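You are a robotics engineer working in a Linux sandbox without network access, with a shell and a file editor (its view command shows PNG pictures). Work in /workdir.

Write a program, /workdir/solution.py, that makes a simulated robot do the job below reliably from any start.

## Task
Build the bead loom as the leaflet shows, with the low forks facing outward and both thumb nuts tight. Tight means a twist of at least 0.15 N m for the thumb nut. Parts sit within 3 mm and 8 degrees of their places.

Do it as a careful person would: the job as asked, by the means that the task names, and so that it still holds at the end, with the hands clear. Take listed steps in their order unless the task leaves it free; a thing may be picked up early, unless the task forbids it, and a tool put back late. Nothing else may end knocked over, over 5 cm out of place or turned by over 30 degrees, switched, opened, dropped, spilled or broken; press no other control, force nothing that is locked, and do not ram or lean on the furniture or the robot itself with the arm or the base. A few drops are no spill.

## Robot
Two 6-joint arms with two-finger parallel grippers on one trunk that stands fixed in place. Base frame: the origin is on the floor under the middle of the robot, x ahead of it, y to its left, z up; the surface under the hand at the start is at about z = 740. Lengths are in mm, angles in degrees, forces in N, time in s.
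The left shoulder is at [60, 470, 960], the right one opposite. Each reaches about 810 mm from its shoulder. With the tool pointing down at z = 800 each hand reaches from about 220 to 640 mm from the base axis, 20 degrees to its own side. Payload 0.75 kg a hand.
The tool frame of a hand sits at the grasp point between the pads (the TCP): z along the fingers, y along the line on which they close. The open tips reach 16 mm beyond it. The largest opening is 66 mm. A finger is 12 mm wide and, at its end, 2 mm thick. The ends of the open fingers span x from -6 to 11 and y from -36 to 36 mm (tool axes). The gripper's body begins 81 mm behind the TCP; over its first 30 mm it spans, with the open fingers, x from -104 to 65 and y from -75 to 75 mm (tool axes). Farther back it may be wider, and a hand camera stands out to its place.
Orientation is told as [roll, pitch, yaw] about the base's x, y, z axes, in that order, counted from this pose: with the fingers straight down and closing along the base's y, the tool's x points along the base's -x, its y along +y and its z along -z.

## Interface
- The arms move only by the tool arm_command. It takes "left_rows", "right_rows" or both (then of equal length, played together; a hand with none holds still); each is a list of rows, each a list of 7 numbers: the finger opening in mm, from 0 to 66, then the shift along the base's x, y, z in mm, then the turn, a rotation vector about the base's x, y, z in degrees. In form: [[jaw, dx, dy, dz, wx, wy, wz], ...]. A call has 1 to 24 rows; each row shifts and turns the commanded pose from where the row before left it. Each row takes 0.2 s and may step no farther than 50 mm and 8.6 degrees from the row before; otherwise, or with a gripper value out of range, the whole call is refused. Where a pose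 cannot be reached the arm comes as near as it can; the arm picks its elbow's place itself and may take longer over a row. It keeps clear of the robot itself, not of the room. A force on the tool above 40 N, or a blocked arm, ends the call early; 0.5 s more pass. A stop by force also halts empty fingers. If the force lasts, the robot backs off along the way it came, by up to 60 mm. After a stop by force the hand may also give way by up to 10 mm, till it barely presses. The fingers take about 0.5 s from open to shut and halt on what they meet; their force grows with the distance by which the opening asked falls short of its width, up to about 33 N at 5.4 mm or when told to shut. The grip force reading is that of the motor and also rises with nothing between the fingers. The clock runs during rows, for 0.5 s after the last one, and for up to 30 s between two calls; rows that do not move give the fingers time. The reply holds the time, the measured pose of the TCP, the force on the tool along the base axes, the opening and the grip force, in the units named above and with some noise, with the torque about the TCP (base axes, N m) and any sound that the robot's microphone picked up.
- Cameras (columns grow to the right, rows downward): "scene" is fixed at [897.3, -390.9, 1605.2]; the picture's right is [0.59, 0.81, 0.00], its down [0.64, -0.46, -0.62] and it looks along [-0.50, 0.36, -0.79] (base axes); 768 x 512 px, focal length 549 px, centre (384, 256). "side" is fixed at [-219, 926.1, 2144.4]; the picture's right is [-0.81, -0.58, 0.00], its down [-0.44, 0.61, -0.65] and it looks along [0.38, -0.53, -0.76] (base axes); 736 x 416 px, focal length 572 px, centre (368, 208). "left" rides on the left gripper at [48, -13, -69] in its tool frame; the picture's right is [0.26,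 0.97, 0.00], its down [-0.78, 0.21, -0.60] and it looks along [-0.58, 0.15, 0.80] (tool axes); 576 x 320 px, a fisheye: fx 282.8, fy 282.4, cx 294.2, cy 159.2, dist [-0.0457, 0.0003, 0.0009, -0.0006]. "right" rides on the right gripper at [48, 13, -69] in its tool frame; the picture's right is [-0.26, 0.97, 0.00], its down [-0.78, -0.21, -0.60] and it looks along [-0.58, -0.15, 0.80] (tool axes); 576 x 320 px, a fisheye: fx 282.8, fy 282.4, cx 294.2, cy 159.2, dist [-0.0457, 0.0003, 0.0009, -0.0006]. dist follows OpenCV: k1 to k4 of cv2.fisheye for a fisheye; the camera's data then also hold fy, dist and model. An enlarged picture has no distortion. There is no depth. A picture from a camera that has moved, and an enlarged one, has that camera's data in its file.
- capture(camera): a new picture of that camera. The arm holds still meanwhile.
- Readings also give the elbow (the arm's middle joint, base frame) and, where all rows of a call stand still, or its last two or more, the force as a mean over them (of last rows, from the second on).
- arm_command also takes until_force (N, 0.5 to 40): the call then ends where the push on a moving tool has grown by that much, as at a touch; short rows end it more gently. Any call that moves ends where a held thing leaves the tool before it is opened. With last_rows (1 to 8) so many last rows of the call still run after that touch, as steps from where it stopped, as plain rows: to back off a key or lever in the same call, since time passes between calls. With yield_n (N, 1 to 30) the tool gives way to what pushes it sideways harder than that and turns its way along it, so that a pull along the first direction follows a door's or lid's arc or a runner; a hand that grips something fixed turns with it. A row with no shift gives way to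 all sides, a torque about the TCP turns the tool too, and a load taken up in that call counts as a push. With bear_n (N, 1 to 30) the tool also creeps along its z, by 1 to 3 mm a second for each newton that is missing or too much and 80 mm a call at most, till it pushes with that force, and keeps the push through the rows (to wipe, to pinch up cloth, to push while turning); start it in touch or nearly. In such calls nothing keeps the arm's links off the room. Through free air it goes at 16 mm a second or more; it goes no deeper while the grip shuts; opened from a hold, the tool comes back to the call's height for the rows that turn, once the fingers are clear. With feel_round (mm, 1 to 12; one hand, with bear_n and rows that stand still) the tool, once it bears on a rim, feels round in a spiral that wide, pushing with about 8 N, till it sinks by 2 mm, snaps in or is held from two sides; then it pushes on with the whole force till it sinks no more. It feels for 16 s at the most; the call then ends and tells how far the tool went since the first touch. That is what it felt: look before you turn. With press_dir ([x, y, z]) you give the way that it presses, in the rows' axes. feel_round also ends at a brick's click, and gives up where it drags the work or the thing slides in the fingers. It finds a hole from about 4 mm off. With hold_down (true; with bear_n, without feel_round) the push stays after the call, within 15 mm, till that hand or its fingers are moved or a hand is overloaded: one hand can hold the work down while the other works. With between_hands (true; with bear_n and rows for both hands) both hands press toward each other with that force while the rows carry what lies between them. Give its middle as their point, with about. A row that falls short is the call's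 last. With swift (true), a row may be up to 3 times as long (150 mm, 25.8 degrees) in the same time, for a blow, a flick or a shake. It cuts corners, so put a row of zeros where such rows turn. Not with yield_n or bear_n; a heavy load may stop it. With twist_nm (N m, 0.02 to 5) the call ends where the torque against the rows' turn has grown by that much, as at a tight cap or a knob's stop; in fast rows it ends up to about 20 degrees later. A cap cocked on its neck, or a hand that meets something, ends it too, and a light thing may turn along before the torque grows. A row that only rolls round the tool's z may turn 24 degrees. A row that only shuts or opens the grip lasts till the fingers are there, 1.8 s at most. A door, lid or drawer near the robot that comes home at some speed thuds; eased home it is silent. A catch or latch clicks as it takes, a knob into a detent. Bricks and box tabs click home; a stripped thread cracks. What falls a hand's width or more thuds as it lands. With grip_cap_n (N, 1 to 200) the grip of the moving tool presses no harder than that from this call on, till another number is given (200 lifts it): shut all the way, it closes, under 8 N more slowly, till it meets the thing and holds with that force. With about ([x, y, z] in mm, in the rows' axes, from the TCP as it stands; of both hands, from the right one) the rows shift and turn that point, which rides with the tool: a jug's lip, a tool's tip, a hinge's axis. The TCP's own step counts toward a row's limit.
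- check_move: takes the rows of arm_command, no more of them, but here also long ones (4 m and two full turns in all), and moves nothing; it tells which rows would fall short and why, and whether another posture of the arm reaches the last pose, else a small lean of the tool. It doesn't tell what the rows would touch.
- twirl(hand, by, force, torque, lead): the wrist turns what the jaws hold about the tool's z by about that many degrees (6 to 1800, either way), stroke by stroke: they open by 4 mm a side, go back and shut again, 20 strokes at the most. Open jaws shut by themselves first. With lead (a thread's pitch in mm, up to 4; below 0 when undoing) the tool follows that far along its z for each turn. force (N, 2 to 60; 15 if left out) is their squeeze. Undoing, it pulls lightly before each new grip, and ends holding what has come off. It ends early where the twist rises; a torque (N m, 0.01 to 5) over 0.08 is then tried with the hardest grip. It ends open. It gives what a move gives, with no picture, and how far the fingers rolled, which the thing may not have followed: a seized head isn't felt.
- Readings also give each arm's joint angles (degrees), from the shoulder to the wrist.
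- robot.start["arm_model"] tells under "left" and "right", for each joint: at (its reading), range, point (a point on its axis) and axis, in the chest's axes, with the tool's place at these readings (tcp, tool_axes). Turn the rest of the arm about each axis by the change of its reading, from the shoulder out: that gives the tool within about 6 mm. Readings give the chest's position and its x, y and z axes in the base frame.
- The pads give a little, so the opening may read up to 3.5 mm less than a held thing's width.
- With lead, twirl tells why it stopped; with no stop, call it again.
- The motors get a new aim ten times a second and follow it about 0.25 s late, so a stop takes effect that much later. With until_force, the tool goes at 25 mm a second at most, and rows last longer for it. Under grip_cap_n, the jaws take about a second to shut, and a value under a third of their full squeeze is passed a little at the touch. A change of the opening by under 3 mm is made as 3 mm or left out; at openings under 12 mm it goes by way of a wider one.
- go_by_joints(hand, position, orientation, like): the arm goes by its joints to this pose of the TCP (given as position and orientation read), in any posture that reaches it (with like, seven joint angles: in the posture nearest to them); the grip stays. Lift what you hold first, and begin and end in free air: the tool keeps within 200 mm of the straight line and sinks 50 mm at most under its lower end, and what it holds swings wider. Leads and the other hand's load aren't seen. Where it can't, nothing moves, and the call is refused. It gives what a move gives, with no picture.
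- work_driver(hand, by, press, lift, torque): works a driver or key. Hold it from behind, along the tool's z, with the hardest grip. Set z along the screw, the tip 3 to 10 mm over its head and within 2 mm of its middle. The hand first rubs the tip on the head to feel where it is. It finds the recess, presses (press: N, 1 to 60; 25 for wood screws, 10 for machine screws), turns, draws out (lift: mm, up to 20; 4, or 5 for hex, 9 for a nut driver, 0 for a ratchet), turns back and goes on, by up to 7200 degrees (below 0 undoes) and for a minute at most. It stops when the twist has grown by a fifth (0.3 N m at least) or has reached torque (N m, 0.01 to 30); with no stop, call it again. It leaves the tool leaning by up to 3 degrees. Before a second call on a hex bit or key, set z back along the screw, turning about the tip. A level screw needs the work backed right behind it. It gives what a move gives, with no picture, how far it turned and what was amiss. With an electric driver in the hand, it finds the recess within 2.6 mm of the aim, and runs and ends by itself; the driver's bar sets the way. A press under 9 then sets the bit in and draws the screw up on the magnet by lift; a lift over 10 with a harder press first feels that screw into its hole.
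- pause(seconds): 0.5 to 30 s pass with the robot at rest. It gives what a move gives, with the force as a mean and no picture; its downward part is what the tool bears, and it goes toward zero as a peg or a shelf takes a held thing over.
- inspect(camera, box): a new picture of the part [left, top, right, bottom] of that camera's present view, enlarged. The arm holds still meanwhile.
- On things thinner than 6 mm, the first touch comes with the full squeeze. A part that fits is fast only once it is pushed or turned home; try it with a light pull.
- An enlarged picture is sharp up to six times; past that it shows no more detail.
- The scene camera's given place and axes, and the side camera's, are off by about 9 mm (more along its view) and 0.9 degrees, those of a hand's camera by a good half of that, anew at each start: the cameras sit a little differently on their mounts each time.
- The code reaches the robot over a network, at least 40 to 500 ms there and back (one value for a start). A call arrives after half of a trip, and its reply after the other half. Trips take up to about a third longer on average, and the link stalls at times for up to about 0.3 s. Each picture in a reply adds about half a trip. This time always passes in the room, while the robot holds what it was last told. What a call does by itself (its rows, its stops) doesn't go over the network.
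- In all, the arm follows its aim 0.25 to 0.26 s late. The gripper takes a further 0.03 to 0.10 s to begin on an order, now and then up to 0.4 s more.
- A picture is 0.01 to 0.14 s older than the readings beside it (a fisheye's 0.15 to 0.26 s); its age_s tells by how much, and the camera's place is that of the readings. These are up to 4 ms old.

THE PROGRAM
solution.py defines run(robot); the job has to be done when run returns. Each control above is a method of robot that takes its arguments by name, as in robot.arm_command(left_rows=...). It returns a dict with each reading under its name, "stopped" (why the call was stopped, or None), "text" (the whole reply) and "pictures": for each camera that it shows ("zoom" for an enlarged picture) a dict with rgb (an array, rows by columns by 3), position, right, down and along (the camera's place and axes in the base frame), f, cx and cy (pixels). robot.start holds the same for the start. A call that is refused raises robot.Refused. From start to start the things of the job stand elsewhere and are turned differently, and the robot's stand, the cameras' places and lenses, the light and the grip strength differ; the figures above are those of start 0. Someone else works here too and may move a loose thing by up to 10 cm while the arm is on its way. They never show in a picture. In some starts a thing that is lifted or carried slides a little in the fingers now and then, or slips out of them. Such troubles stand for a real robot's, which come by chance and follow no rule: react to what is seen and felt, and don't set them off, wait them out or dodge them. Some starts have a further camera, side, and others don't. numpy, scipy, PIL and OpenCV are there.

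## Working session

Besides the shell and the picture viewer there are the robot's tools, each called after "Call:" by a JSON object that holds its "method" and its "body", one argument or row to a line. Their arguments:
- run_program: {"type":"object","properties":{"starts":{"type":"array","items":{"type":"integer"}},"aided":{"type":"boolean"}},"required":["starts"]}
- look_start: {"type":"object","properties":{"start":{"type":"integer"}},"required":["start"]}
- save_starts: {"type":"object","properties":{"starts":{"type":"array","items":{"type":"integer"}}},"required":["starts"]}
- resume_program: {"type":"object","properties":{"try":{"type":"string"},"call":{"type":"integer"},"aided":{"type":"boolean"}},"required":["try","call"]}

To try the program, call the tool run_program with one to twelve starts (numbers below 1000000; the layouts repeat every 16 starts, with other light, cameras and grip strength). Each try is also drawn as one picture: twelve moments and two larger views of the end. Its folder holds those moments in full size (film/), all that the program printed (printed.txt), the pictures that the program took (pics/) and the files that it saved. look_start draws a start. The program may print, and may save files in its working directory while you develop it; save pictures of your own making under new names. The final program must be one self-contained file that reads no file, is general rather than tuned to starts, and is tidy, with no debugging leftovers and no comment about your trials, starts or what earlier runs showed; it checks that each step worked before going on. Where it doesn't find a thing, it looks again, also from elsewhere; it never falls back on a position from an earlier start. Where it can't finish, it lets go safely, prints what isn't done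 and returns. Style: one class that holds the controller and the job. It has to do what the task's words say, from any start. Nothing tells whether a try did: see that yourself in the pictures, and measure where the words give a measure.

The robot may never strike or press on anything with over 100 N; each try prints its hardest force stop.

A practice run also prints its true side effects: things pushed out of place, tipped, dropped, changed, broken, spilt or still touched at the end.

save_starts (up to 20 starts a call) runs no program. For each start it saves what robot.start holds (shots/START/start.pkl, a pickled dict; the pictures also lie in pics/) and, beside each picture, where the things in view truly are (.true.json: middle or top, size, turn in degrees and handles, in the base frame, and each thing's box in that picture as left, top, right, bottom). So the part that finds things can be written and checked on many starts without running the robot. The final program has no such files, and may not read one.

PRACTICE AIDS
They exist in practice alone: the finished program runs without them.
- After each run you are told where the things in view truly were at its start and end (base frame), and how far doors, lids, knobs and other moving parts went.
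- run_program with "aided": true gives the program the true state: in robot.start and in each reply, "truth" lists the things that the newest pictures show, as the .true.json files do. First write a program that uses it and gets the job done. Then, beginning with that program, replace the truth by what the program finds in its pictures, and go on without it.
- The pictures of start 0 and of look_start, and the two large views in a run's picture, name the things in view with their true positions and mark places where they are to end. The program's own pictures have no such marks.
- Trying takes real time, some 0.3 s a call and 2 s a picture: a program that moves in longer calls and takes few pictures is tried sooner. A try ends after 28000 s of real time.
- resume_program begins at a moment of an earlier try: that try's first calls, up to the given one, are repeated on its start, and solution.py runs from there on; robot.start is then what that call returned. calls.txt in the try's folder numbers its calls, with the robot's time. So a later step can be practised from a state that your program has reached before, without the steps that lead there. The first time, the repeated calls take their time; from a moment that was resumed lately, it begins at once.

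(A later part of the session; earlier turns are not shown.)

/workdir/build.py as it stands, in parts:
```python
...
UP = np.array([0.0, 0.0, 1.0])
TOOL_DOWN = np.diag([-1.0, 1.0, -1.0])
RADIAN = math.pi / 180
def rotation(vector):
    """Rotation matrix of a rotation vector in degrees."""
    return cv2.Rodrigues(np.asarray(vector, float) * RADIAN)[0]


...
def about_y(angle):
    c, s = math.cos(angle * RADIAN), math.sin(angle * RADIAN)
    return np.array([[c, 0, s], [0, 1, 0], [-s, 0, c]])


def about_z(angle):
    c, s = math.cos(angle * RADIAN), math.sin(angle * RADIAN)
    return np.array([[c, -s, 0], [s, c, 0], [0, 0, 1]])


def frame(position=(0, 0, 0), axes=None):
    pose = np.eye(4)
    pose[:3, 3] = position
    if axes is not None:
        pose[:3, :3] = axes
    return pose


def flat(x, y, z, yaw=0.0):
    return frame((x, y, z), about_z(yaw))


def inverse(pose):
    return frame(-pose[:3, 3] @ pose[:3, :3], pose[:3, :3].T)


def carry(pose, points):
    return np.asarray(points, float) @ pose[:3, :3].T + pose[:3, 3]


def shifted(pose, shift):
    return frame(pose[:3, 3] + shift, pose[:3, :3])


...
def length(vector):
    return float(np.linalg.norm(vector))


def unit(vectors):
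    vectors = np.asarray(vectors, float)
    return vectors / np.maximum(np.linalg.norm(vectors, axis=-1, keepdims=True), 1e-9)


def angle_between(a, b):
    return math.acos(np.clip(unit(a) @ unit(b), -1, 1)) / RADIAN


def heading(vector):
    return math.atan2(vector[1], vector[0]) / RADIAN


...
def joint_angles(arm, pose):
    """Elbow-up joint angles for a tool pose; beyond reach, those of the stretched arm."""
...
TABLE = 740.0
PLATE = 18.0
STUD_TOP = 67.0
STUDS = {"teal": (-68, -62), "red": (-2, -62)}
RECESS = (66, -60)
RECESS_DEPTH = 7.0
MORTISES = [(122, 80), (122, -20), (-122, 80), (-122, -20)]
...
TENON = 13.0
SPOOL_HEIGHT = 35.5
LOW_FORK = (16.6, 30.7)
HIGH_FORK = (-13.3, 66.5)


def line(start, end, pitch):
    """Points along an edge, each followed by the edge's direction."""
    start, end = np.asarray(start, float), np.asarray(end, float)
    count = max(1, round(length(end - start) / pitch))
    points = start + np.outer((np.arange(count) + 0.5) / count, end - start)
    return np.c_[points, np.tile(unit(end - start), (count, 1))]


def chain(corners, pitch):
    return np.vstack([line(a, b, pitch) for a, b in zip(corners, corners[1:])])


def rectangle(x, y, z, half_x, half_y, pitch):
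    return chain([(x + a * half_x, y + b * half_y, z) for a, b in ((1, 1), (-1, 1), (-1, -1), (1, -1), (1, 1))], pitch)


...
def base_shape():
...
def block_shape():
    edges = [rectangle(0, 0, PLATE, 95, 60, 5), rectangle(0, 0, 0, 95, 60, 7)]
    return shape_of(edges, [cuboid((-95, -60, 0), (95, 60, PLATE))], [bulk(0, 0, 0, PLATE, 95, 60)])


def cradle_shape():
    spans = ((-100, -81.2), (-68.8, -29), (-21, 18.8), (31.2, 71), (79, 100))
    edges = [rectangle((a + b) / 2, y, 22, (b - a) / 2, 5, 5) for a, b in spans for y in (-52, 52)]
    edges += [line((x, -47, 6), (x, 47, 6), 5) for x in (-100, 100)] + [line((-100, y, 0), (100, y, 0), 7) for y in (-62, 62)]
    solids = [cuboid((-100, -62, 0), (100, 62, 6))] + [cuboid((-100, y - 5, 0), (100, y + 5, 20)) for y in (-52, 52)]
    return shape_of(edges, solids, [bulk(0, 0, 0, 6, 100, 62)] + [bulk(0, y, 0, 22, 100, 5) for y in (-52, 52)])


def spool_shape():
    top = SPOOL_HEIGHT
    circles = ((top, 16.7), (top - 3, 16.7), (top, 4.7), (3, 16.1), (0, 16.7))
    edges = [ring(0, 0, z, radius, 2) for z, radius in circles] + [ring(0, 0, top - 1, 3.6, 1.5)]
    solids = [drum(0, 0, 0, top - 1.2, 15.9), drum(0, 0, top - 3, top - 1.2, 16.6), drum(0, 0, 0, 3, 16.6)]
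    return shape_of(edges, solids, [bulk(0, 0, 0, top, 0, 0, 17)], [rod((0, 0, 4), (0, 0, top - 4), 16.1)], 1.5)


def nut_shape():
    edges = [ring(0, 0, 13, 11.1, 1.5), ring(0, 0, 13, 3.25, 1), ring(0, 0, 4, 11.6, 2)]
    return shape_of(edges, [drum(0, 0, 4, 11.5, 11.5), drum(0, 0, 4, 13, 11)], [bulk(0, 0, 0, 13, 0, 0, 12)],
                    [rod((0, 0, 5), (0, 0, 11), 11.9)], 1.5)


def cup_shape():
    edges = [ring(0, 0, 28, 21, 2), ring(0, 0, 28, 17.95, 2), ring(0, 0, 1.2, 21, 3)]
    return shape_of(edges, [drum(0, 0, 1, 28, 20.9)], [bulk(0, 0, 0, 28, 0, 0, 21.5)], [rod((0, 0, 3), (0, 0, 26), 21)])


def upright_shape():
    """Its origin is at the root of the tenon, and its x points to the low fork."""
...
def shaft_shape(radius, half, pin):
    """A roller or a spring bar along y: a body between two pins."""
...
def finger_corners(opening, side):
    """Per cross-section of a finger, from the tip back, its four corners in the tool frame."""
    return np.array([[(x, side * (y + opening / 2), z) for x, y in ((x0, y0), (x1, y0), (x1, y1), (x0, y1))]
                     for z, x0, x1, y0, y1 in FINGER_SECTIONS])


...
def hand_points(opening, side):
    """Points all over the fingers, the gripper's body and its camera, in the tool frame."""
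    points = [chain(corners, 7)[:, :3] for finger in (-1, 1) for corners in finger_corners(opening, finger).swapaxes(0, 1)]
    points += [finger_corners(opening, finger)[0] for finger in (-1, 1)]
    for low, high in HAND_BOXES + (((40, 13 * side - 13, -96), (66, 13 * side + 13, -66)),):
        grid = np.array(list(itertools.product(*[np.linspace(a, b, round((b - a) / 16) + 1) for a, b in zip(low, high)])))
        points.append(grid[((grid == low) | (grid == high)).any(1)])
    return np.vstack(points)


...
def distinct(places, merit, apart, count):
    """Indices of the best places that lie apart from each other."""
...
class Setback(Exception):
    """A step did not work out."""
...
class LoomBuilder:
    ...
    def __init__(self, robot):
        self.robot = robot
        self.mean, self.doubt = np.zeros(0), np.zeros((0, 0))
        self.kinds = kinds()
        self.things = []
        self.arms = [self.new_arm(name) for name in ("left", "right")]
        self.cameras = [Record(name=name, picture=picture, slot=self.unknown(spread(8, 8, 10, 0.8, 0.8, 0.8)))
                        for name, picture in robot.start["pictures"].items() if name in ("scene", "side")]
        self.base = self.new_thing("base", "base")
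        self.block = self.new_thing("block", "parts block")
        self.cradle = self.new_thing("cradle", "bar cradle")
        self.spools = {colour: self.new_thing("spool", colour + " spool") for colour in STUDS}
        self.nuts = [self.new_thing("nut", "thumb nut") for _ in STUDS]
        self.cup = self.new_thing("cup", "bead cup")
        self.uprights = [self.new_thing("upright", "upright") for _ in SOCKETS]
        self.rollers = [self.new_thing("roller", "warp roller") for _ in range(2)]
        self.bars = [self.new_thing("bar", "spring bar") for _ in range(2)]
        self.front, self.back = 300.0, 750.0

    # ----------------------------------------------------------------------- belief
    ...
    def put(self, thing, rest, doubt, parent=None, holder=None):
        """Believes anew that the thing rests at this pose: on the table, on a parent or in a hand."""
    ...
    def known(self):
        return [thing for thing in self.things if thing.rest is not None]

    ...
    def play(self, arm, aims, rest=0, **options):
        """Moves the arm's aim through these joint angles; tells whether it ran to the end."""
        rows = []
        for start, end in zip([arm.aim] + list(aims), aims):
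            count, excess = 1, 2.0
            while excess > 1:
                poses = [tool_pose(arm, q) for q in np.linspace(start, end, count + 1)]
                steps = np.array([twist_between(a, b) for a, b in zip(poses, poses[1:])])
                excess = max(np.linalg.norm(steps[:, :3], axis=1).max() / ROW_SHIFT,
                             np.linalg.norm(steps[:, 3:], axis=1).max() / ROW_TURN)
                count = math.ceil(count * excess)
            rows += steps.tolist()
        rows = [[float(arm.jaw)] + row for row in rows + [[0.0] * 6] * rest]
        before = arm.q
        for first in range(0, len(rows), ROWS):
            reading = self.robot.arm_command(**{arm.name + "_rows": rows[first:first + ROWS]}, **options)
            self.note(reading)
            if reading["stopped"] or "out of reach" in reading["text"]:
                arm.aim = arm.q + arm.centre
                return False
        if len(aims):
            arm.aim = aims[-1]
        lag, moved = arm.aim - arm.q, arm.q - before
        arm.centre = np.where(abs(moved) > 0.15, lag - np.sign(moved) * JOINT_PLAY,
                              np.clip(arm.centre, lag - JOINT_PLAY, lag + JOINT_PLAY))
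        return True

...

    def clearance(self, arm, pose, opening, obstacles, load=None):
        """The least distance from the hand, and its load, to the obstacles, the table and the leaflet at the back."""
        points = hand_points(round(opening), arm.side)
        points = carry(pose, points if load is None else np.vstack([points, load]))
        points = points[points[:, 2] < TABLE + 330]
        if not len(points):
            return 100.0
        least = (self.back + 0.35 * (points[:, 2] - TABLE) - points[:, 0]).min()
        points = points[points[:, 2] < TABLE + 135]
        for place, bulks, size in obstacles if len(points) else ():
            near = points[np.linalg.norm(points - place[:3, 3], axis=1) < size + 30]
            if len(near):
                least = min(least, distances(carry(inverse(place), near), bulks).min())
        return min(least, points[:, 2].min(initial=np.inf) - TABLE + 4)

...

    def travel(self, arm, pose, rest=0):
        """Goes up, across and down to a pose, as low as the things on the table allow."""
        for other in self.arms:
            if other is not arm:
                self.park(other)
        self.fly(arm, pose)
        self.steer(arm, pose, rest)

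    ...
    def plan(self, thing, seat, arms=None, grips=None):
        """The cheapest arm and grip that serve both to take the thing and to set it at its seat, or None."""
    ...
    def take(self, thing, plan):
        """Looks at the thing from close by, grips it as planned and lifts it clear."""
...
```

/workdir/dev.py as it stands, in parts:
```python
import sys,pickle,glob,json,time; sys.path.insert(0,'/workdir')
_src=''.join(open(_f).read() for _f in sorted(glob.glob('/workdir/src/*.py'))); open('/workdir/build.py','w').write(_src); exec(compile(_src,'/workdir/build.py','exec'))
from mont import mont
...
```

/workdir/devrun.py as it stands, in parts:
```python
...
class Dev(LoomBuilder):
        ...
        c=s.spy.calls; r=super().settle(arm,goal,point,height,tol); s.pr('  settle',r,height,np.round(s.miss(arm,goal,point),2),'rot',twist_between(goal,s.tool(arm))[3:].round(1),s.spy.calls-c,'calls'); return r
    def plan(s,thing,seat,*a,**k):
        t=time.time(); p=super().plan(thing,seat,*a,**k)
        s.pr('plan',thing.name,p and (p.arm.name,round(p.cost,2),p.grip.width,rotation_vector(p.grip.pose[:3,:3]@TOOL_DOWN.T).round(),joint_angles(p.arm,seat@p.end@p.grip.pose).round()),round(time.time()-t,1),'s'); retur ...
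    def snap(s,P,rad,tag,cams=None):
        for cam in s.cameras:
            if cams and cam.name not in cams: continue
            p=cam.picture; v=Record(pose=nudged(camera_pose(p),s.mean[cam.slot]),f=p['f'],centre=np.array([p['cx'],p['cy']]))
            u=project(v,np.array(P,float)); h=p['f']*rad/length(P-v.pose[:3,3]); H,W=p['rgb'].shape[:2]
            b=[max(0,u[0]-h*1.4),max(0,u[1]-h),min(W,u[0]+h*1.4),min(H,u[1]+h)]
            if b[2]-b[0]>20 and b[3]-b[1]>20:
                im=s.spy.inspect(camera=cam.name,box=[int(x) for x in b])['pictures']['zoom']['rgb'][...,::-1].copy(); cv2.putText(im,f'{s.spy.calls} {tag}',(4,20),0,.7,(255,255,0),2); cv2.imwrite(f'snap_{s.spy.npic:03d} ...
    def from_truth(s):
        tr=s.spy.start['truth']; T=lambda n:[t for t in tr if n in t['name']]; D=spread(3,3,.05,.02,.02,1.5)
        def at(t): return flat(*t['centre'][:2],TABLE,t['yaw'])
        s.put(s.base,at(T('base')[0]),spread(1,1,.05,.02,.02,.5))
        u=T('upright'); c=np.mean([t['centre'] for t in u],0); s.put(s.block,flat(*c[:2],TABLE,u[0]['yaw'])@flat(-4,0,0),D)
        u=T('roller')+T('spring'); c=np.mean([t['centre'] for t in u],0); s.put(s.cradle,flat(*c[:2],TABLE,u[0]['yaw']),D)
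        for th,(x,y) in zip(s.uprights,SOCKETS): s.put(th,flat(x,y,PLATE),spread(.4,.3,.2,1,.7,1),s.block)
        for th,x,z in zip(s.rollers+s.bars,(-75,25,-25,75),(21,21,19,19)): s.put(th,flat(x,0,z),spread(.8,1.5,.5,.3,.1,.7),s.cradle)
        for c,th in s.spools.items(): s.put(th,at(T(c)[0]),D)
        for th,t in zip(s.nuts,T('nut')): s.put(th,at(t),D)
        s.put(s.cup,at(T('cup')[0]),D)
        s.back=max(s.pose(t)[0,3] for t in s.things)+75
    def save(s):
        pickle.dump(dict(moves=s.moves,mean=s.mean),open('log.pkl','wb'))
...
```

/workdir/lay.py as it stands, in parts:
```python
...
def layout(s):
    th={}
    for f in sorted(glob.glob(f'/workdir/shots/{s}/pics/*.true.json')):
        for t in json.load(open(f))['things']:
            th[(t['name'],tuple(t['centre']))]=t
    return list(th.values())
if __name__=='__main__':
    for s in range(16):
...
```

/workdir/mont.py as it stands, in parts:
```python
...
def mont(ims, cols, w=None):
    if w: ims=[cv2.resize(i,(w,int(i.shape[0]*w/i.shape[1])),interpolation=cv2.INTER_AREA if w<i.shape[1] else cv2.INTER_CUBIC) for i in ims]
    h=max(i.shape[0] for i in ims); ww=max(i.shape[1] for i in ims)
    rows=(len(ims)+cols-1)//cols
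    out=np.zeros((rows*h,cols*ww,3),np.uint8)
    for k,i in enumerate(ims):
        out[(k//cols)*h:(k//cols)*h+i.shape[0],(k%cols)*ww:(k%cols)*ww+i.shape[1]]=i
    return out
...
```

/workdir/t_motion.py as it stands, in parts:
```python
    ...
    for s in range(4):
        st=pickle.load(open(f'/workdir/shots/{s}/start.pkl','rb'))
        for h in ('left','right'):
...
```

View /workdir/v/a.jpg

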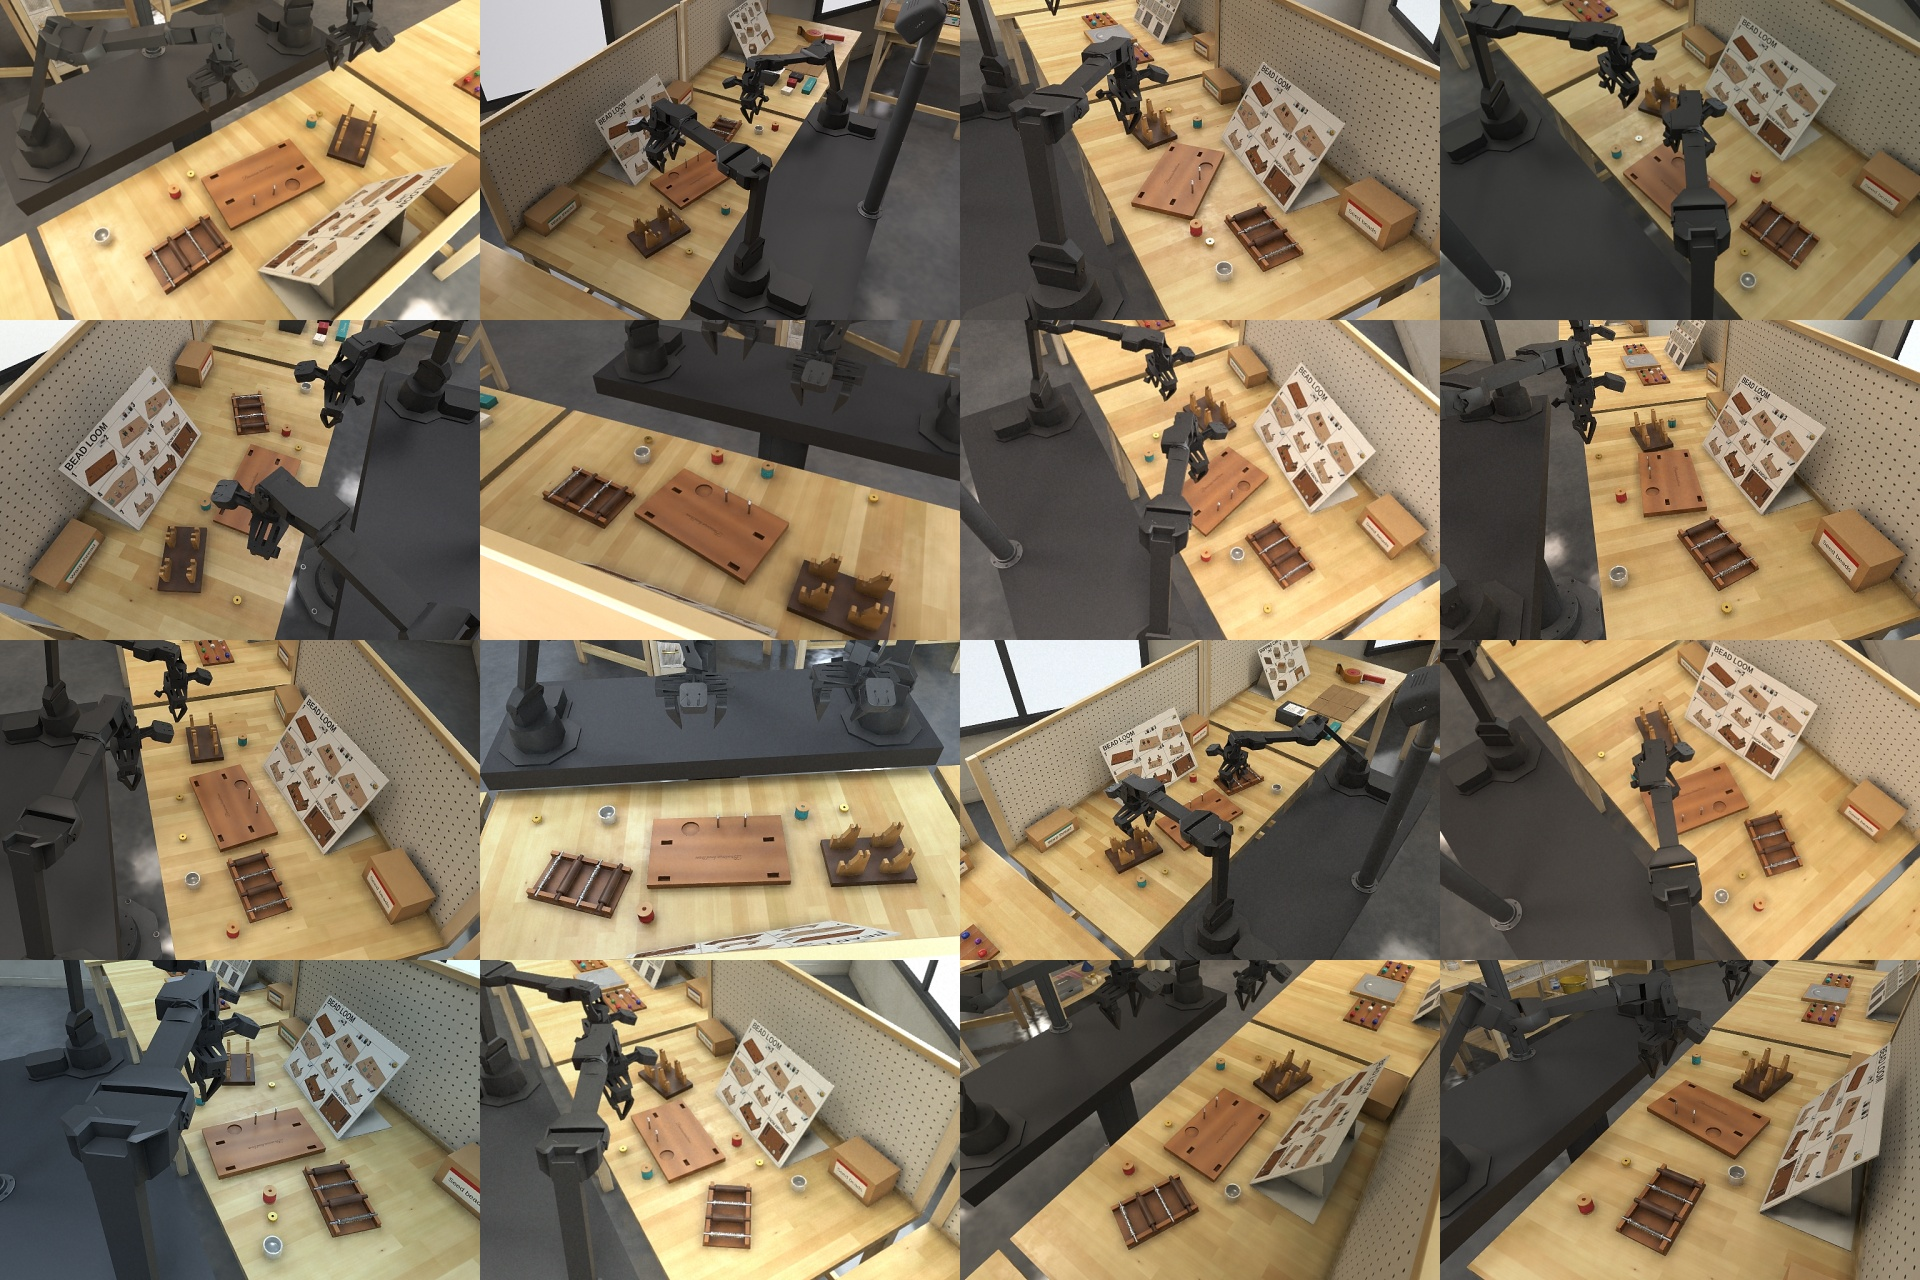

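```bash
cd /workdir; cat > src/e_plan.py <<'E'


# --------------------------------------------------------------------------- grips and room

NUT_OFFSET = 2.5


def grip(point, spin, lean, back, width, cost=0.0):
    """A way to hold a part at a point: spun about the part's z, and leaning about the line on which the fingers close."""
    axes = about_z(spin) @ about_y(lean) @ TOOL_DOWN
    return Record(pose=frame(point - axes[:, 2] * back, axes), width=width, cost=cost + (lean / 30) ** 2, lean=lean)


def round_grips(height, width, leans):
    """Grips across a round part, with the fingertips at about this height."""
    grips = [grip((0, 0, height + abs(lean) / 9), 0, lean, 16 - abs(lean) / 6, width) for lean in leans]
    for hold in grips:
        hold.pose = hold.pose @ frame((-NUT_OFFSET, 0, 0))
    return grips


def upright_grips():
    grips = []
    for lean, spin in itertools.product(range(-45, 46, 9), (0, 180)):
        grips.append(grip((0, 0, 20), spin, lean, 12, 12))
        grips.append(grip((-10, 0, 46), spin, lean, 11, 12, 0.8))
        grips.append(grip((4, 0, 26), spin + 90, lean, 9, 56, 1.5))
    return grips


def shaft_grips(width):
    return [grip((0, 0, 0), 90, lean, 11 if width < 15 else 9, width) for lean in range(-40, 41, 10)]


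def handle_grips():
    """Shut fingertips in a mortise."""
    return [Record(pose=frame(axes=axes) @ frame((-2.8, 0, -7)), width=0, cost=(lean / 22) ** 2)
            for lean in (0, 10, 20, 30) for way in range(0, 360, 30 if lean else 360) for spin in (0, 180)
            for axes in [rotation(about_z(way)[:, 0] * lean) @ about_z(spin) @ TOOL_DOWN]]


def kind(shape, grips=(), turns=(np.eye(4),), stand=0.0, sure=0.5):
    """A sort of thing: its shape, its grips, the turns that leave it the same, the height at which it stands
    on a flat top, and the least score of a true sighting."""
    corners = abs(shape.bulks[:, :3]) + shape.bulks[:, 3:6]
    size = (np.linalg.norm(corners[:, :2], axis=1) + shape.bulks[:, 6]).max()
    return Record(shape=shape, grips=sorted(grips, key=lambda hold: hold.cost), turns=turns, stand=stand, sure=sure, size=size)


def kinds():
    leans = range(-45, 46, 9)
    spins = [flat(0, 0, 0, angle) for angle in range(0, 360, 15)]
    rolls = [frame(axes=about_y(angle) @ about_z(end)) for angle in range(0, 360, 9) for end in (0, 180)]
    return {
        "base": kind(base_shape()),
        "block": kind(block_shape()),
        "cradle": kind(cradle_shape(), sure=0.4),
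        "spool": kind(spool_shape(), round_grips(12, 33, leans), spins, sure=0.4),
        "nut": kind(nut_shape(), round_grips(3, 24, leans), spins, sure=0.4),
        "cup": kind(cup_shape(), round_grips(12, 42, leans), spins, sure=0.4),
        "upright": kind(upright_shape(), upright_grips(), stand=TENON, sure=0.45),
        "roller": kind(shaft_shape(10.8, 42.5, 5), shaft_grips(22), rolls, 10.8, 0.35),
        "bar": kind(shaft_shape(6, 42, 2.5), shaft_grips(12), rolls, 6.0, 0.3),
    }


def seat(sort, pose, depth, colour=None):
    """A place on the base for a sort of part, which goes in by this depth."""
    return Record(sort=sort, pose=pose, depth=depth, colour=colour, thing=None)


def leaflet_steps():
    """The seats on the base, step by step."""
    def shafts(sort, fork, depth):
        return [seat(sort, flat(end * (122 + fork[0]), 30, PLATE + fork[1]), depth) for end in (1, -1)]

    return [
        [seat("spool", flat(*stud, SPOOL_FOOT), STUD_TOP - SPOOL_FOOT, colour) for colour, stud in STUDS.items()],
        [seat("nut", flat(*stud, NUT_FOOT), STUD_TOP - NUT_FOOT) for stud in STUDS.values()],
        [seat("cup", flat(*RECESS, PLATE - RECESS_DEPTH), RECESS_DEPTH)],
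        [seat("upright", flat(x, y, PLATE, 0 if x > 0 else 180), TENON) for x, y in MORTISES],
        shafts("roller", LOW_FORK, 15.6),
        shafts("bar", HIGH_FORK, 13.3),
    ]


def distances(points, bulks):
    """For each point the distance to the nearest bulk, below zero inside one."""
    beyond = abs(points[..., None, :] - bulks[:, :3]) - bulks[:, 3:6]
    sideways = np.linalg.norm(np.maximum(beyond[..., :2], 0), axis=-1) + np.minimum(beyond[..., :2].max(-1), 0) - bulks[:, 6]
    outside = np.hypot(np.maximum(sideways, 0), np.maximum(beyond[..., 2], 0))
    return (outside + np.minimum(np.maximum(sideways, beyond[..., 2]), 0)).min(-1)


def least_distance(points, obstacles):
    """The distance from the points to the nearest obstacle, as far as it is under 40 mm."""
    least = 40.0
    for place, sort in obstacles:
        near = points[np.linalg.norm(points[:, :2] - place[:2, 3], axis=1) < sort.size + 60]
        if len(near):
            least = min(least, distances(carry(inverse(place), near), sort.shape.bulks).min())
    return least


def reach_strain(arm, wrists):
    """What it costs to hold the wrist at these places: nothing well within reach, OUT_OF_REACH and more beyond it."""
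    offset = np.asarray(wrists) - arm.shoulder
    spare = arm.upper + arm.fore - np.linalg.norm(offset, axis=-1) - np.maximum(-offset[..., 2] - 10, 0) * 0.35
    return np.where(spare > 13, np.maximum(65 - spare, 0) ** 2 / 1200, OUT_OF_REACH + (13 - spare) * 0.15)


def strain(arm, pose):
    """What it costs to hold the tool at a pose: reach, joint limits and a straight wrist count."""
    cost = float(reach_strain(arm, pose[:3, 3] - pose[:3, 2] * arm.hand))
    if cost >= OUT_OF_REACH:
        return np.inf
    q = joint_angles(arm, pose)
    spare = np.minimum(q - arm.limits[0], arm.limits[1] - q)
    if spare[1:3].min() < 2.5 or spare[3:].min() < 10 or q[4] < 12 or abs(q[3]) > 110:
        return np.inf
    return cost + (max(35 - q[4], 0) / 20) ** 2 + (q[5] / 300) ** 2 + (q[3] / 100) ** 2


def within_reach(arm, pose):
    wrist = pose[:3, 3] - pose[:3, 2] * arm.hand - arm.shoulder
    return shifted(pose, unit(wrist) * min(arm.upper + arm.fore - 11 - length(wrist), 0))


# --------------------------------------------------------------------------- sliding the base

OUT_OF_REACH = 8.0
PASS_ON = 3.0
SLIDING_RADIUS = 150.0
STRIDE = 10.0


def spun(stands, points):
    """Per stand (x, y, yaw) of the base, where points of the base lie over the table."""
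    turn = np.exp(1j * RADIAN * stands[..., 2:])
    place = stands[..., :1] + 1j * stands[..., 1:2] + turn * (points[:, 0] + 1j * points[:, 1])
    return np.stack([place.real, place.imag, TABLE + points[:, 2] + 0 * place.real], -1)


def gaps(stands, points):
    """Per stand of the base, how far points on the table lie outside its outline."""
    local = (points[:, 0] - stands[..., :1] + 1j * (points[:, 1] - stands[..., 1:2])) * np.exp(-1j * RADIAN * stands[..., 2:])
    x, y = abs(local.real) - 160, abs(local.imag) - 95
    return np.hypot(np.maximum(x, 0), np.maximum(y, 0)) + np.minimum(np.maximum(x, y), 0)


def slid(stand, handle, ways, count):
    """The stands that the base passes while a point of it is drawn along each of the ways."""
    stands, track = np.tile(stand, (len(ways), 1)), []
    for _ in range(count):
        lever = spun(stands, handle[None])[:, 0, :2] - stands[:, :2]
        across = lever[:, ::-1] * (-1, 1)
        turn = (across * ways).sum(1, keepdims=True) * STRIDE / (SLIDING_RADIUS ** 2 + handle[:2] @ handle[:2])
        stands = stands + np.c_[ways * STRIDE - across * turn, turn / RADIAN]
        track.append(stands)
    return np.stack(track, 1)


def wrist_places(arm, pose, grips, turns):
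    """Where the wrist may be to hold a part at a pose, and what each choice costs."""
    choices = {}
    for hold, turn in itertools.product(grips, turns):
        tool = pose @ turn @ hold.pose
        lean = angle_between(tool[:3, 2], -UP)
        if lean < 38:
            wrist = tool[:3, 3] - tool[:3, 2] * arm.hand
            key, cost = tuple(np.round(wrist[:2] / 35)), hold.cost + (lean / 30) ** 2
            choices[key] = min(choices.get(key, (np.inf,)), (cost, *wrist))
    choices = np.array(list(choices.values()))
    return choices[:, 1:], choices[:, 0]
E
python3 - <<'E'
s=open('/workdir/src/c_shapes.py').read()
s=s.replace("SPOOL_HEIGHT = 35.5\n","SPOOL_HEIGHT = 35.5\nSPOOL_FOOT = 20.0\nNUT_FOOT = 55.7\n")
s=s.replace('''    points = [chain(corners, 7)[:, :3] for finger in (-1, 1) for corners in finger_corners(opening, finger).swapaxes(0, 1)]
    points += [finger_corners(opening, finger)[0] for finger in (-1, 1)]
''','''    points = [chain(corners, 7)[:, :3] for finger in (-1, 1) for corners in finger_corners(opening, finger).swapaxes(0, 1)]
''').replace('"""Points all over the fingers, the gripper\'s body and its camera, in the tool frame."""','"""Points all over the hand and its camera, but for the very fingertips, in the tool frame."""')
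open('/workdir/src/c_shapes.py','w').write(s)
s=open('/workdir/src/f_class.py').read()
a=s.index("    def clearance(self"); b=s.index("    def travel(self")
s=s[:a]+'''    def clearance(self, arm, pose, opening, obstacles, load=None):
        """The least distance from the hand, and its load, to the obstacles, the table and the leaflet at the back."""
        points = hand_points(round(opening), arm.side)
        points = carry(pose, points if load is None else np.vstack([points, load]))
        heights = points[:, 2] - TABLE
        behind = (self.back + 0.35 * heights - points[:, 0])[heights < 330]
        return min(behind.min(initial=40), heights.min(), least_distance(points[heights < 135], obstacles))

    def obstacles(self, spared=()):
        return [(self.pose(thing), thing.kind) for thing in self.known()
                if not thing.holder and not any(thing is other for other in spared)]

'''+s[b:]
s=s.replace("""        self.front, self.back = 300.0, 750.0
""","""        self.steps = leaflet_steps()
        self.front, self.back = 300.0, 750.0
""")
s=s.replace("""            if reading["stopped"] or "out of reach" in reading["text"]:
                arm.aim = arm.q + arm.centre
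""","""            if reading["stopped"] or "out of reach" in reading["text"]:
                arm.aim = arm.q
""")
open('/workdir/src/f_class.py','w').write(s)
E
cat > src/g_choose.py <<'E'

    # ----------------------------------------------------------------------- choosing grips

    def pose_cost(self, arm, pose, opening, obstacles):
        """What it costs to bring the hand down to a pose and take it away again."""
        cost = strain(arm, pose)
        for lift in (0, 25, 50):
            if cost < np.inf:
                room = self.clearance(arm, shifted(pose, UP * lift), opening, obstacles)
                cost += np.inf if room < 3 else max(10 - room, 0) ** 2 / 60
        return cost

    def hold_at(self, arm, thing, place, hold, obstacles):
        """The cost of a grip on the thing at this place, and the turn of the thing onto itself that makes it cheapest."""
        options = []
        for turn in thing.kind.turns:
            tool = place @ turn @ hold.pose
            if tool[2, 2] < -0.6:
                lean = (angle_between(tool[:3, 2], -UP) / 42) ** 2
                options.append((strain(arm, tool) + lean, lean, tool, turn))
        best = np.inf, None
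        for rough, lean, tool, turn in sorted(options, key=lambda option: option[0]):
            if rough >= best[0]:
                break
            cost = lean + self.pose_cost(arm, tool, min(hold.width + 16, 66), obstacles)
            if cost < best[0]:
                best = cost, turn
        return best

    def holds(self, thing, place, grips, obstacles):
        """The ways to hold the thing at this place, the cheapest first."""
        options = []
        for arm, hold in itertools.product(self.arms, grips):
            cost, turn = self.hold_at(arm, thing, place, hold, obstacles)
            if cost < np.inf:
                options.append(Record(arm=arm, grip=hold, turn=turn, cost=cost + hold.cost / 2))
        return sorted(options, key=lambda option: option.cost)

    def cheapest_with(self, options, thing, place, obstacles):
        """Of these ways to hold the thing somewhere, the one that costs least when it has to serve at this place too."""
        best = Record(cost=np.inf)
        for option in options:
            if option.cost + option.grip.cost / 2 >= best.cost:
                continue
            cost, turn = self.hold_at(option.arm, thing, place, option.grip, obstacles)
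            cost += option.cost + option.grip.cost / 2
            if cost < best.cost:
                best = Record(arm=option.arm, grip=option.grip, cost=cost, start=option.turn, end=turn)
        return best

    def free_spots(self, thing, arms, obstacles, keep_off=None):
        """Places on the table and on the base where the thing can stand and these arms reach it, the best first."""
        base = self.pose(self.base)
        spots = [(None, flat(x, y, TABLE)) for x in np.arange(self.front + thing.kind.size + 10, self.back - 90, 25)
                 for y in range(-450, 451, 25)]
        spots = [(None, spot) for _, spot in spots if keep_off is None or gaps(keep_off, spot[None, :3, 3]).min() > 65]
        spots += [(self.base, base @ flat(x, y, PLATE)) for x in range(-70, 71, 20) for y in range(-5, 76, 20)
                  if y + thing.kind.size < 105]
        places = np.array([spot[:3, 3] for _, spot in spots])
        cost = sum(np.maximum(np.linalg.norm(places[:, :2] - arm.shoulder[:2], axis=1) - 500, 0) ** 2 for arm in arms) / 4000
        room = np.min([distances(carry(inverse(pose), places + UP * 15), sort.shape.bulks) if sort is not self.base.kind else
                       np.where(places[:, 2] > TABLE + 1, 99, distances(carry(inverse(pose), places), sort.shape.bulks))
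                       for pose, sort in obstacles], 0) - thing.kind.size
        cost += np.where(room < 12, np.inf, np.maximum(45 - room, 0) ** 2 / 600)
        cost += np.linalg.norm(places - self.pose(thing)[:3, 3], axis=1) / 800
        return [spots[index] for index in distinct(places, -cost, 38, 6)]

    def set_aside(self, thing, takes, finishes=None, keep_off=None):
        """The cheapest move of the thing to a free spot, from which one of the finishing grips has to serve."""
        obstacles, best = self.obstacles([thing]), Record(cost=np.inf)
        arms = [options[0].arm for options in (takes, finishes) if options]
        for parent, spot in self.free_spots(thing, arms, obstacles, keep_off):
            for yaw in [0] if thing.sort in ("spool", "nut", "cup") else range(0, 360 if thing.sort == "upright" else 180, 30):
                place = spot @ flat(0, 0, thing.kind.stand, yaw)
                move = self.cheapest_with(takes[:10], thing, place, obstacles)
                if finishes and move.cost < best.cost:
                    move.cost += self.cheapest_with(finishes[:10], thing, place, obstacles).cost
                if move.cost < best.cost:
                    best, move.parent, move.seat = move, parent, None
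                    move.pose = inverse(self.pose(parent)) @ place if parent else place
        return best

    def seat_holds(self, thing, seat):
        grips = [hold for hold in thing.kind.grips if thing.sort != "nut" or hold.lean == 0]
        return self.holds(thing, self.pose(self.base) @ seat.pose, grips, self.obstacles([thing]))

    def next_move(self, things, seat):
        """The cheapest way to bring one of the things to the seat, or else to a spot where it can be gripped anew."""
        finishes, place = self.seat_holds(things[0], seat), self.pose(self.base) @ seat.pose
        moves, starts = [], []
        for thing in things:
            obstacles = self.obstacles([thing])
            takes = self.holds(thing, self.pose(thing), thing.kind.grips, obstacles)
            fitting = [take for take in takes if any(take.arm is end.arm and take.grip is end.grip for end in finishes)]
            move = self.cheapest_with(fitting, thing, place, obstacles)
            move.thing, move.parent, move.pose, move.seat = thing, self.base, seat.pose, seat
            moves.append(move)
            if takes:
                starts.append((takes, thing))
        if starts and finishes:
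            takes, thing = min(starts, key=lambda start: start[0][0].cost)
            if min(move.cost for move in moves) > takes[0].cost + finishes[0].cost + PASS_ON:
                move = self.set_aside(thing, takes, finishes)
                move.thing, move.cost = thing, move.cost + PASS_ON
                moves.append(move)
        best = min(moves, key=lambda move: move.cost)
        if best.cost == np.inf:
            raise Setback(f"no grip brings the {things[0].name} to its place")
        return best

    # ----------------------------------------------------------------------- choosing where the base stands

    def stand(self):
        pose = self.pose(self.base)
        return np.array([*pose[:2, 3], heading(pose[:2, 0])])

    def stand_cost(self, stands):
        """How hard the open seats are to reach, for each of these stands of the base."""
        total = np.zeros(stands.shape[:-1])
        for seat in (seat for step in self.steps for seat in step if not seat.thing and seat.sort != "spool"):
            sort = self.kinds[seat.sort]
            if not hasattr(seat, "wrists"):
                seat.wrists = wrist_places(self.arms[0], seat.pose, sort.grips[:1 if seat.sort == "nut" else None], sort.turns)
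            wrists, costs = spun(stands, seat.wrists[0]), seat.wrists[1]
            rack = {"upright": self.block, "roller": self.cradle, "bar": self.cradle}.get(seat.sort)
            efforts = [(reach_strain(arm, wrists) * (2 if seat.sort == "nut" else 1) + costs).min(-1)
                       + (PASS_ON if rack and self.pose(rack)[1, 3] * arm.side > 0 else 0) for arm in self.arms]
            total += np.minimum(*efforts)
        overhang = self.front - spun(stands, rectangle(0, 0, 0, 160, 95, 40))[..., 0].min(-1)
        return total + np.maximum(overhang, 0) ** 2 / 600

    def slides(self, start):
        """All short and long pulls at a mortise that may follow a start, each with its cost."""
        ways = np.array([about_z(angle)[:2, 0] for angle in range(0, 360, 15)])
        walls = np.vstack([carry(self.pose(rack), rectangle(0, 0, 0, 100, 62, 8)[:, :3]) for rack in (self.block, self.cradle)]
                          + [line((self.back - 30, -300, 0), (self.back - 30, 300, 0), 10)[:, :3]])
        loose = [thing for thing in self.known() if thing.kind.grips and not thing.parent and not thing.holder]
        places = np.array([self.pose(thing)[:3, 3] for thing in loose]).reshape(-1, 3)
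        sizes = np.array([thing.kind.size for thing in loose])
        least_gap = min(14, gaps(start.stand, walls).min() - 0.5)
        leeway = np.minimum(sizes + 14, gaps(start.stand, places) - 0.5)
        options = []
        for arm, seat in itertools.product(self.arms, (seat for seat in self.steps[3] if not seat.thing)):
            handle = seat.pose[:3, 3]
            if length((spun(start.stand, handle[None])[0] - arm.shoulder)[:2]) > 650:
                continue
            stands = slid(start.stand, handle, ways, 24)
            span = np.linalg.norm((spun(stands, handle[None])[..., 0, :] - arm.shoulder)[..., :2], axis=-1)
            blocked = (gaps(stands, walls).min(-1) < least_gap) | (span > 650) | (span < 270) | (stands[..., 0] < self.front + 55)
            swept = np.maximum.accumulate(gaps(stands, places) < leeway, 1) | start.swept
            effort = start.effort + 1.2 + np.arange(1, 25) * STRIDE / 150 + np.maximum.accumulate(span.clip(570) - 570, 1) / 50
            costs = effort + swept.sum(-1) * 2.0 + self.stand_cost(stands)
            for way, step in np.argwhere(~np.maximum.accumulate(blocked, 1)):
                pull = Record(arm=arm, handle=handle, track=stands[way, :step + 1], way=ways[way])
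                options.append(Record(pulls=start.pulls + [pull], stand=stands[way, step], swept=swept[way, step],
                                      effort=effort[way, step], cost=costs[way, step], loose=loose))
        return options

    def slide_plans(self):
        """Sequences of up to three pulls that leave the base at a better stand, the best first."""
        here = Record(pulls=[], stand=self.stand(), swept=False, effort=0.0)
        plans, starts = [], [here]
        for _ in range(3):
            options = [option for start in starts for option in self.slides(start)]
            if not options:
                break
            places = np.array([option.stand for option in options]) * (1, 1, 2.5)
            starts = [options[index] for index in distinct(places, [-option.cost for option in options], 35, 10)]
            plans += starts
        limit = self.stand_cost(here.stand) - 1.0
        return sorted((plan for plan in plans if plan.cost < limit), key=lambda plan: plan.cost)
E
mv src/g_skills.py old_skills.py
cat > t_plan.py <<'E'
from dev import *
from lay import layout
from devrun import Dev
import os
def fake(s):
    st=pickle.load(open(f'/workdir/shots/{s}/start.pkl','rb')); st['truth']=layout(s)
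    os.chdir('/tmp'); d=Dev(Record(start=st,Refused=Exception)); d.from_truth(); os.chdir('/workdir'); return d
def picture(d,tracks=()):
    im=np.full((620,1200,3),255,'u1'); px=lambda p:np.int32(np.c_[600-p[:,1],780-p[:,0]])
    for t in d.known():
        for u in px(carry(d.pose(t),t.kind.shape.edges[:,:3])): cv2.circle(im,tuple(map(int,u)),1,(0,0,0),-1)
    for k,tr in enumerate(tracks):
        for u in px(spun(tr[-1],d.base.kind.shape.edges[:,:3])): cv2.circle(im,tuple(map(int,u)),2,[(255,0,0),(0,160,0),(0,0,255)][k%3],-1)
    for a in d.arms: cv2.circle(im,tuple(map(int,px(a.shoulder[None])[0])),585,(180,180,180),2)
    cv2.line(im,(0,int(780-d.front)),(1200,int(780-d.front)),(0,180,255),2)
    return im
if __name__=='__main__':
  ims=[]
  for s in map(int,sys.argv[1:]):
    d=fake(s); t=time.time(); plans=d.slide_plans(); c0=float(d.stand_cost(d.stand()))
    txt=f'{s}: {d.stand().round()} cost {c0:.1f}'
    if plans:
        p=plans[0]; txt+=f' -> {p.stand.round()} {float(d.stand_cost(p.stand)):.1f} pulls {[(u.arm.name[0],len(u.track)*10) for u in p.pulls]} swept {p.swept.sum()}'
    print(txt,f'{time.time()-t:.1f}s'); im=picture(d,[u.track for u in plans[0].pulls] if plans else ()); cv2.putText(im,str(s),(10,50),0,1.6,(0,0,0),3); ims.append(im)
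    t=time.time(); out=[]
    def do(m,th):
        d.put(th,m.pose,np.eye(6),m.parent); out.append(f"{th.sort[:3]}{'' if m.seat else '>B' if m.parent else '>T'}:{m.arm.name[0]}{m.grip.lean}{'e' if m.grip.width==56 else ''}({m.cost:.1f})")
    try:
        if plans:
            for th,sw in zip(p.loose,p.swept):
                if sw: do(d.set_aside(th,d.holds(th,d.pose(th),th.kind.grips,d.obstacles([th])),keep_off=np.vstack([u.track for u in p.pulls])),th)
            d.put(d.base,flat(*p.stand[:2],TABLE,p.stand[2]),np.eye(6))
        for step in d.steps:
            def cand(se): return [d.spools[se.colour]] if se.colour else [x for x in d.things if x.sort==se.sort and not x.done]
            for se in sorted(step,key=lambda se:-min([h.cost for h in d.seat_holds(cand(se)[0],se)]+[99])):
                for k in range(3):
                    m=d.next_move(cand(se),se); do(m,m.thing)
                    if m.seat: m.thing.done=True; se.thing=m.thing; break
    except Exception as e: out.append('FAIL '+repr(e))
    print('    ',' '.join(out),f'{time.time()-t:.0f}s',flush=True)
  cv2.imwrite(f'v/plan{sys.argv[1]}.jpg',mont(ims,4,480))
E
python3 - <<'E'
s=open('/workdir/devrun.py').read()
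s=s.replace("        s.back=max(s.pose(t)[0,3] for t in s.things)+75\n","""        near=[s.pose(t)[0,3]-t.kind.size for t in s.things if not t.parent and t.kind.grips]
        s.front=min(300,min(near)-5); s.back=max(carry(s.pose(t),t.kind.shape.edges[:,:3])[:,0].max() for t in s.things)+50
""")
a=s.index("    def plan(s,"); b=s.index("    def snap(")
s=s[:a]+s[b:]
open('/workdir/devrun.py','w').write(s)
s=open('/workdir/dev.py').read()
s=s.replace("open('/workdir/build.py','w').write(_src); exec","exec")
open('/workdir/dev.py','w').write(s)
E
echo 'cat /workdir/src/*.py > /workdir/build.py' > mk.sh; sh mk.sh
(OMP_NUM_THREADS=1 python3 t_plan.py 0 1 2 3 4 5 6 7 > /tmp/p0.txt 2>&1 & OMP_NUM_THREADS=1 python3 t_plan.py 8 9 10 11 12 13 14 15 > /tmp/p1.txt 2>&1; wait); cat /tmp/p0.txt /tmp/p1.txt
```

```text
0: [461.  -3.  83.] cost 65.1 -> [356. 128.  91.] 8.6 pulls [('l', 150), ('r', 80)] swept 1 1.8s
     spo>B:l0(0.0) spo:l0(0.0) spo>B:r-9(3.3) spo:l0(0.0) nut:l0(0.4) nut>B:r-9(4.6) nut:l0(0.4) cup>B:r-9(3.4) cup:l0(0.1) upr:l-9(0.2) upr:l0(0.2) upr:l0(0.2) upr:l0(0.0) rol:r0(0.0) rol>B:r-20(5.1) rol:l0(0.2) bar:r0(0.1) bar>B:r20(6.2) bar:l0(0.6) 6s
1: [465.  56.  71.] cost 66.4 -> [357. -15.  68.] 9.4 pulls [('r', 130)] swept 0 1.8s
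     spo:r9(0.3) spo:l27(2.6) nut:r0(0.7) nut>B:l0(4.2) nut:r0(0.4) cup:r18(1.6) upr:l0(0.1) upr:l0(0.1) upr>B:l0(3.1) upr:r0(0.0) upr:l-18(1.0) rol:r0(0.1) rol:r0(1.0) bar:r0(0.1) bar:r0(0.6) 3s
2: [ 483. -105.   44.] cost 21.3 -> [ 387. -137.   90.] 7.1 pulls [('l', 230), ('r', 30)] swept 1 1.7s
     spo>B:r0(0.0) spo:r0(0.0) spo>B:l-36(7.1) spo:r0(0.0) nut:r0(0.4) nut>B:l-9(5.0) nut:r0(0.4) cup:r0(0.3) upr:l18(1.0) upr>B:l-18(3.9) upr:r0(0.1) upr>B:l-18(3.9) upr:r0(0.1) upr:l0(1.2) rol:r0(0.1) rol:r0(0.0) bar:r0(0.0) bar:r0(0.0) 4s
3: [378. -14.  94.] cost 25.2 -> [368. -47.  89.] 8.3 pulls [('r', 40)] swept 0 2.0s
     spo:r-18(1.1) spo>B:l0(3.0) spo:r0(0.0) nut:r0(0.9) nut>B:l0(3.9) nut:r0(0.4) cup:r18(1.4) upr>B:l0(3.1) upr:r0(0.0) upr:l0(0.2) upr>B:l-9(3.2) upr:r0(0.0) upr:l18(1.3) rol:r0(0.5) rol:r0(0.0) bar:r0(0.3) bar:r0(0.0) 4s
4: [479.  24. -92.] cost 17.6 -> [ 398.  132. -100.] 8.9 pulls [('r', 140)] swept 0 1.8s
     spo:r-27(3.2) spo:l-27(2.4) nut:l0(0.4) nut>T:r0(5.4) nut:l0(1.9) cup:r-18(1.3) upr:l-18(1.9) upr:l-9(0.6) upr:l9(1.0) upr:l-27(3.4) rol:r-10(0.4) rol>T:r-10(7.8) rol:l-20(3.8) bar:r-10(0.6) bar>T:r20(9.1) bar:l20(4.1) 8s
5: [ 514.  -53. -104.] cost 48.5 -> [428. -83. -76.] 8.7 pulls [('l', 150)] swept 1 1.6s
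     spo>T:l0(0.0) spo:r0(0.0) spo:l-9(0.3) nut:r0(0.6) nut:l0(2.0) cup:r0(0.1) upr:l-9(0.7) upr>B:l-18(4.8) upr:r-9(0.9) upr>B:l-18e(5.7) upr:r-9(0.4) upr:l-18e(4.1) rol:r-10(0.9) rol:r0(0.0) bar:r-10(0.7) bar:r0(0.0) 3s
6: [469. -35.  18.] cost 35.2 -> [400. -55.  72.] 11.3 pulls [('r', 80), ('l', 180), ('r', 60)] swept 0 1.6s
     spo:r-9(0.3) spo>B:l0(3.1) spo:r0(0.0) nut:r0(0.9) nut>B:l0(4.0) nut:r0(0.4) cup:r-18(1.5) upr:l9(0.7) upr:l9(0.5) upr>B:l-18(4.7) upr:r0(0.0) upr:l-36(5.2) rol:r0(0.0) rol:r0(0.9) bar:r0(0.0) bar:r0(0.5) 3s
7: [561. -33. -98.] cost 90.8 -> [ 416. -103.  -73.] 8.0 pulls [('l', 200), ('r', 70)] swept 1 1.5s
     spo>T:r0(0.0) spo:l-18(2.2) spo:r0(0.0) nut:r0(0.4) nut>B:l9(5.6) nut:r0(0.4) cup:r0(0.1) upr:l-9(0.6) upr:l0(0.3) upr>B:l-18(4.7) upr:r0(0.2) upr>B:l-18(5.4) upr:r0(0.2) rol:r-10(0.7) rol:r0(0.3) bar:r-10(0.4) bar:r-10(0.2) 3s
8: [559.  45.  96.] cost 127.6 -> [356. 144.  91.] 9.1 pulls [('l', 180), ('r', 210)] swept 2 1.7s
     nut>T:l0(0.5) nut>T:r0(0.5) spo:l-18(1.5) spo>B:r-9(3.4) spo:l0(0.0) nut:l0(0.4) nut>B:r-9(4.8) nut:l0(0.4) cup>B:r-9(3.5) cup:l0(0.1) upr:l0(0.1) upr:l0(0.1) upr:l0(0.1) upr:l0(0.1) rol:r0(0.1) rol>B:r-20(5.8) rol:l0(0.2) bar:r0(0.1) bar>B:r20(6.8) bar:l0(0.6) 7s
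9: [401.  -8. -92.] cost 11.9 -> [353. -38. -83.] 8.0 pulls [('l', 70)] swept 0 1.5s
     spo:r-9(0.2) spo:l0(0.0) nut:r0(1.1) nut:l0(0.6) cup:r0(0.2) upr>B:l0(3.5) upr:r-9(0.4) upr>B:l0(3.5) upr:r-9(0.4) upr:l0(0.1) upr:l0(0.1) rol:r-10(0.9) rol:r0(0.0) bar:r0(0.6) bar:r0(0.0) 4s
10: [472.  45.  79.] cost 72.4 -> [361. 136.  91.] 7.3 pulls [('l', 160), ('l', 80)] swept 1 1.8s
     nut>T:r0(0.5) spo:l0(0.0) spo:r-36(5.9) nut:l0(0.4) nut>B:r-9(4.6) nut:l0(0.4) cup>B:r-9(3.5) cup:l0(0.1) upr:l-9(0.3) upr:l0(0.1) upr:l0(0.1) upr:l0(0.2) rol:r0(0.1) rol>B:r20(5.5) rol:l0(0.2) bar:r0(0.1) bar>B:r20(6.3) bar:l0(0.6) 7s
11: [462. -21. -17.] cost 27.6 -> [414. -49.  -7.] 13.9 pulls [('r', 70)] swept 0 1.8s
     spo:r0(0.0) spo:l18(1.8) nut:r0(0.4) nut>B:l0(4.3) nut:r0(0.4) cup:r0(0.2) upr:l-27(4.0) upr>B:l-9(4.7) upr:r-18(1.4) upr:l-9(0.8) upr:l0(0.6) rol:r-10(1.4) rol:r0(0.4) bar:r-10(0.9) bar:r0(0.0) 4s
12: [459. -39. 174.] cost 84.1 -> [388. 132. 109.] 12.2 pulls [('r', 200), ('l', 160)] swept 1 1.9s
     spo>T:l0(0.0) spo:l-9(0.3) spo>B:r-9(3.3) spo:l0(0.0) nut>B:r-9(5.2) nut:l0(0.8) nut>B:l-18(6.0) nut:l0(0.4) cup>B:r-9(3.5) cup:l0(0.1) upr:l-9(0.7) upr:l-9(0.3) upr:l0(0.1) upr:l0(0.3) rol:r0(0.2) rol>B:r-20(5.5) rol:l0(0.3) bar:r-10(0.4) bar:r-20(4.3) 6s
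13: [476.  48. -92.] cost 16.7 -> [ 437.   78. -107.] 11.2 pulls [('r', 80)] swept 1 1.6s
     spo>T:r0(0.0) spo>B:r-9(4.1) spo:l-9(0.2) spo:r-36(5.3) nut:l0(0.4) FAIL Setback('no grip brings the thumb nut to its place') 1s
14: [541.  -8. -92.] cost 56.7 -> [413. -70. -72.] 9.1 pulls [('l', 170), ('r', 70)] swept 1 1.6s
     nut>T:r0(0.5) spo:r0(0.0) spo:l-9(0.3) nut:r0(0.4) nut:l0(1.0) cup:r-36(5.7) upr>B:l-9(4.3) upr:r-9(0.5) upr:l-9(0.3) upr>B:l-18e(5.6) upr:r-9(0.4) upr:l-18e(2.5) rol:r-10(0.9) rol:r0(0.2) bar:r-10(0.6) bar:r0(0.0) 3s
15: [438.  86. -13.] cost 19.1 -> [382.  90.  -0.] 11.1 pulls [('l', 80)] swept 0 1.6s
     spo:r-9(0.7) spo:l9(0.2) nut:l0(0.4) nut:r0(0.8) cup:r-27(3.1) upr:l-18(1.1) upr:l0(0.1) upr:l0(0.1) upr:l0(0.1) rol>T:r0(6.0) rol:l10(2.8) rol:r-10(1.1) bar:r30(4.5) bar:r-20(1.3) 5s
```

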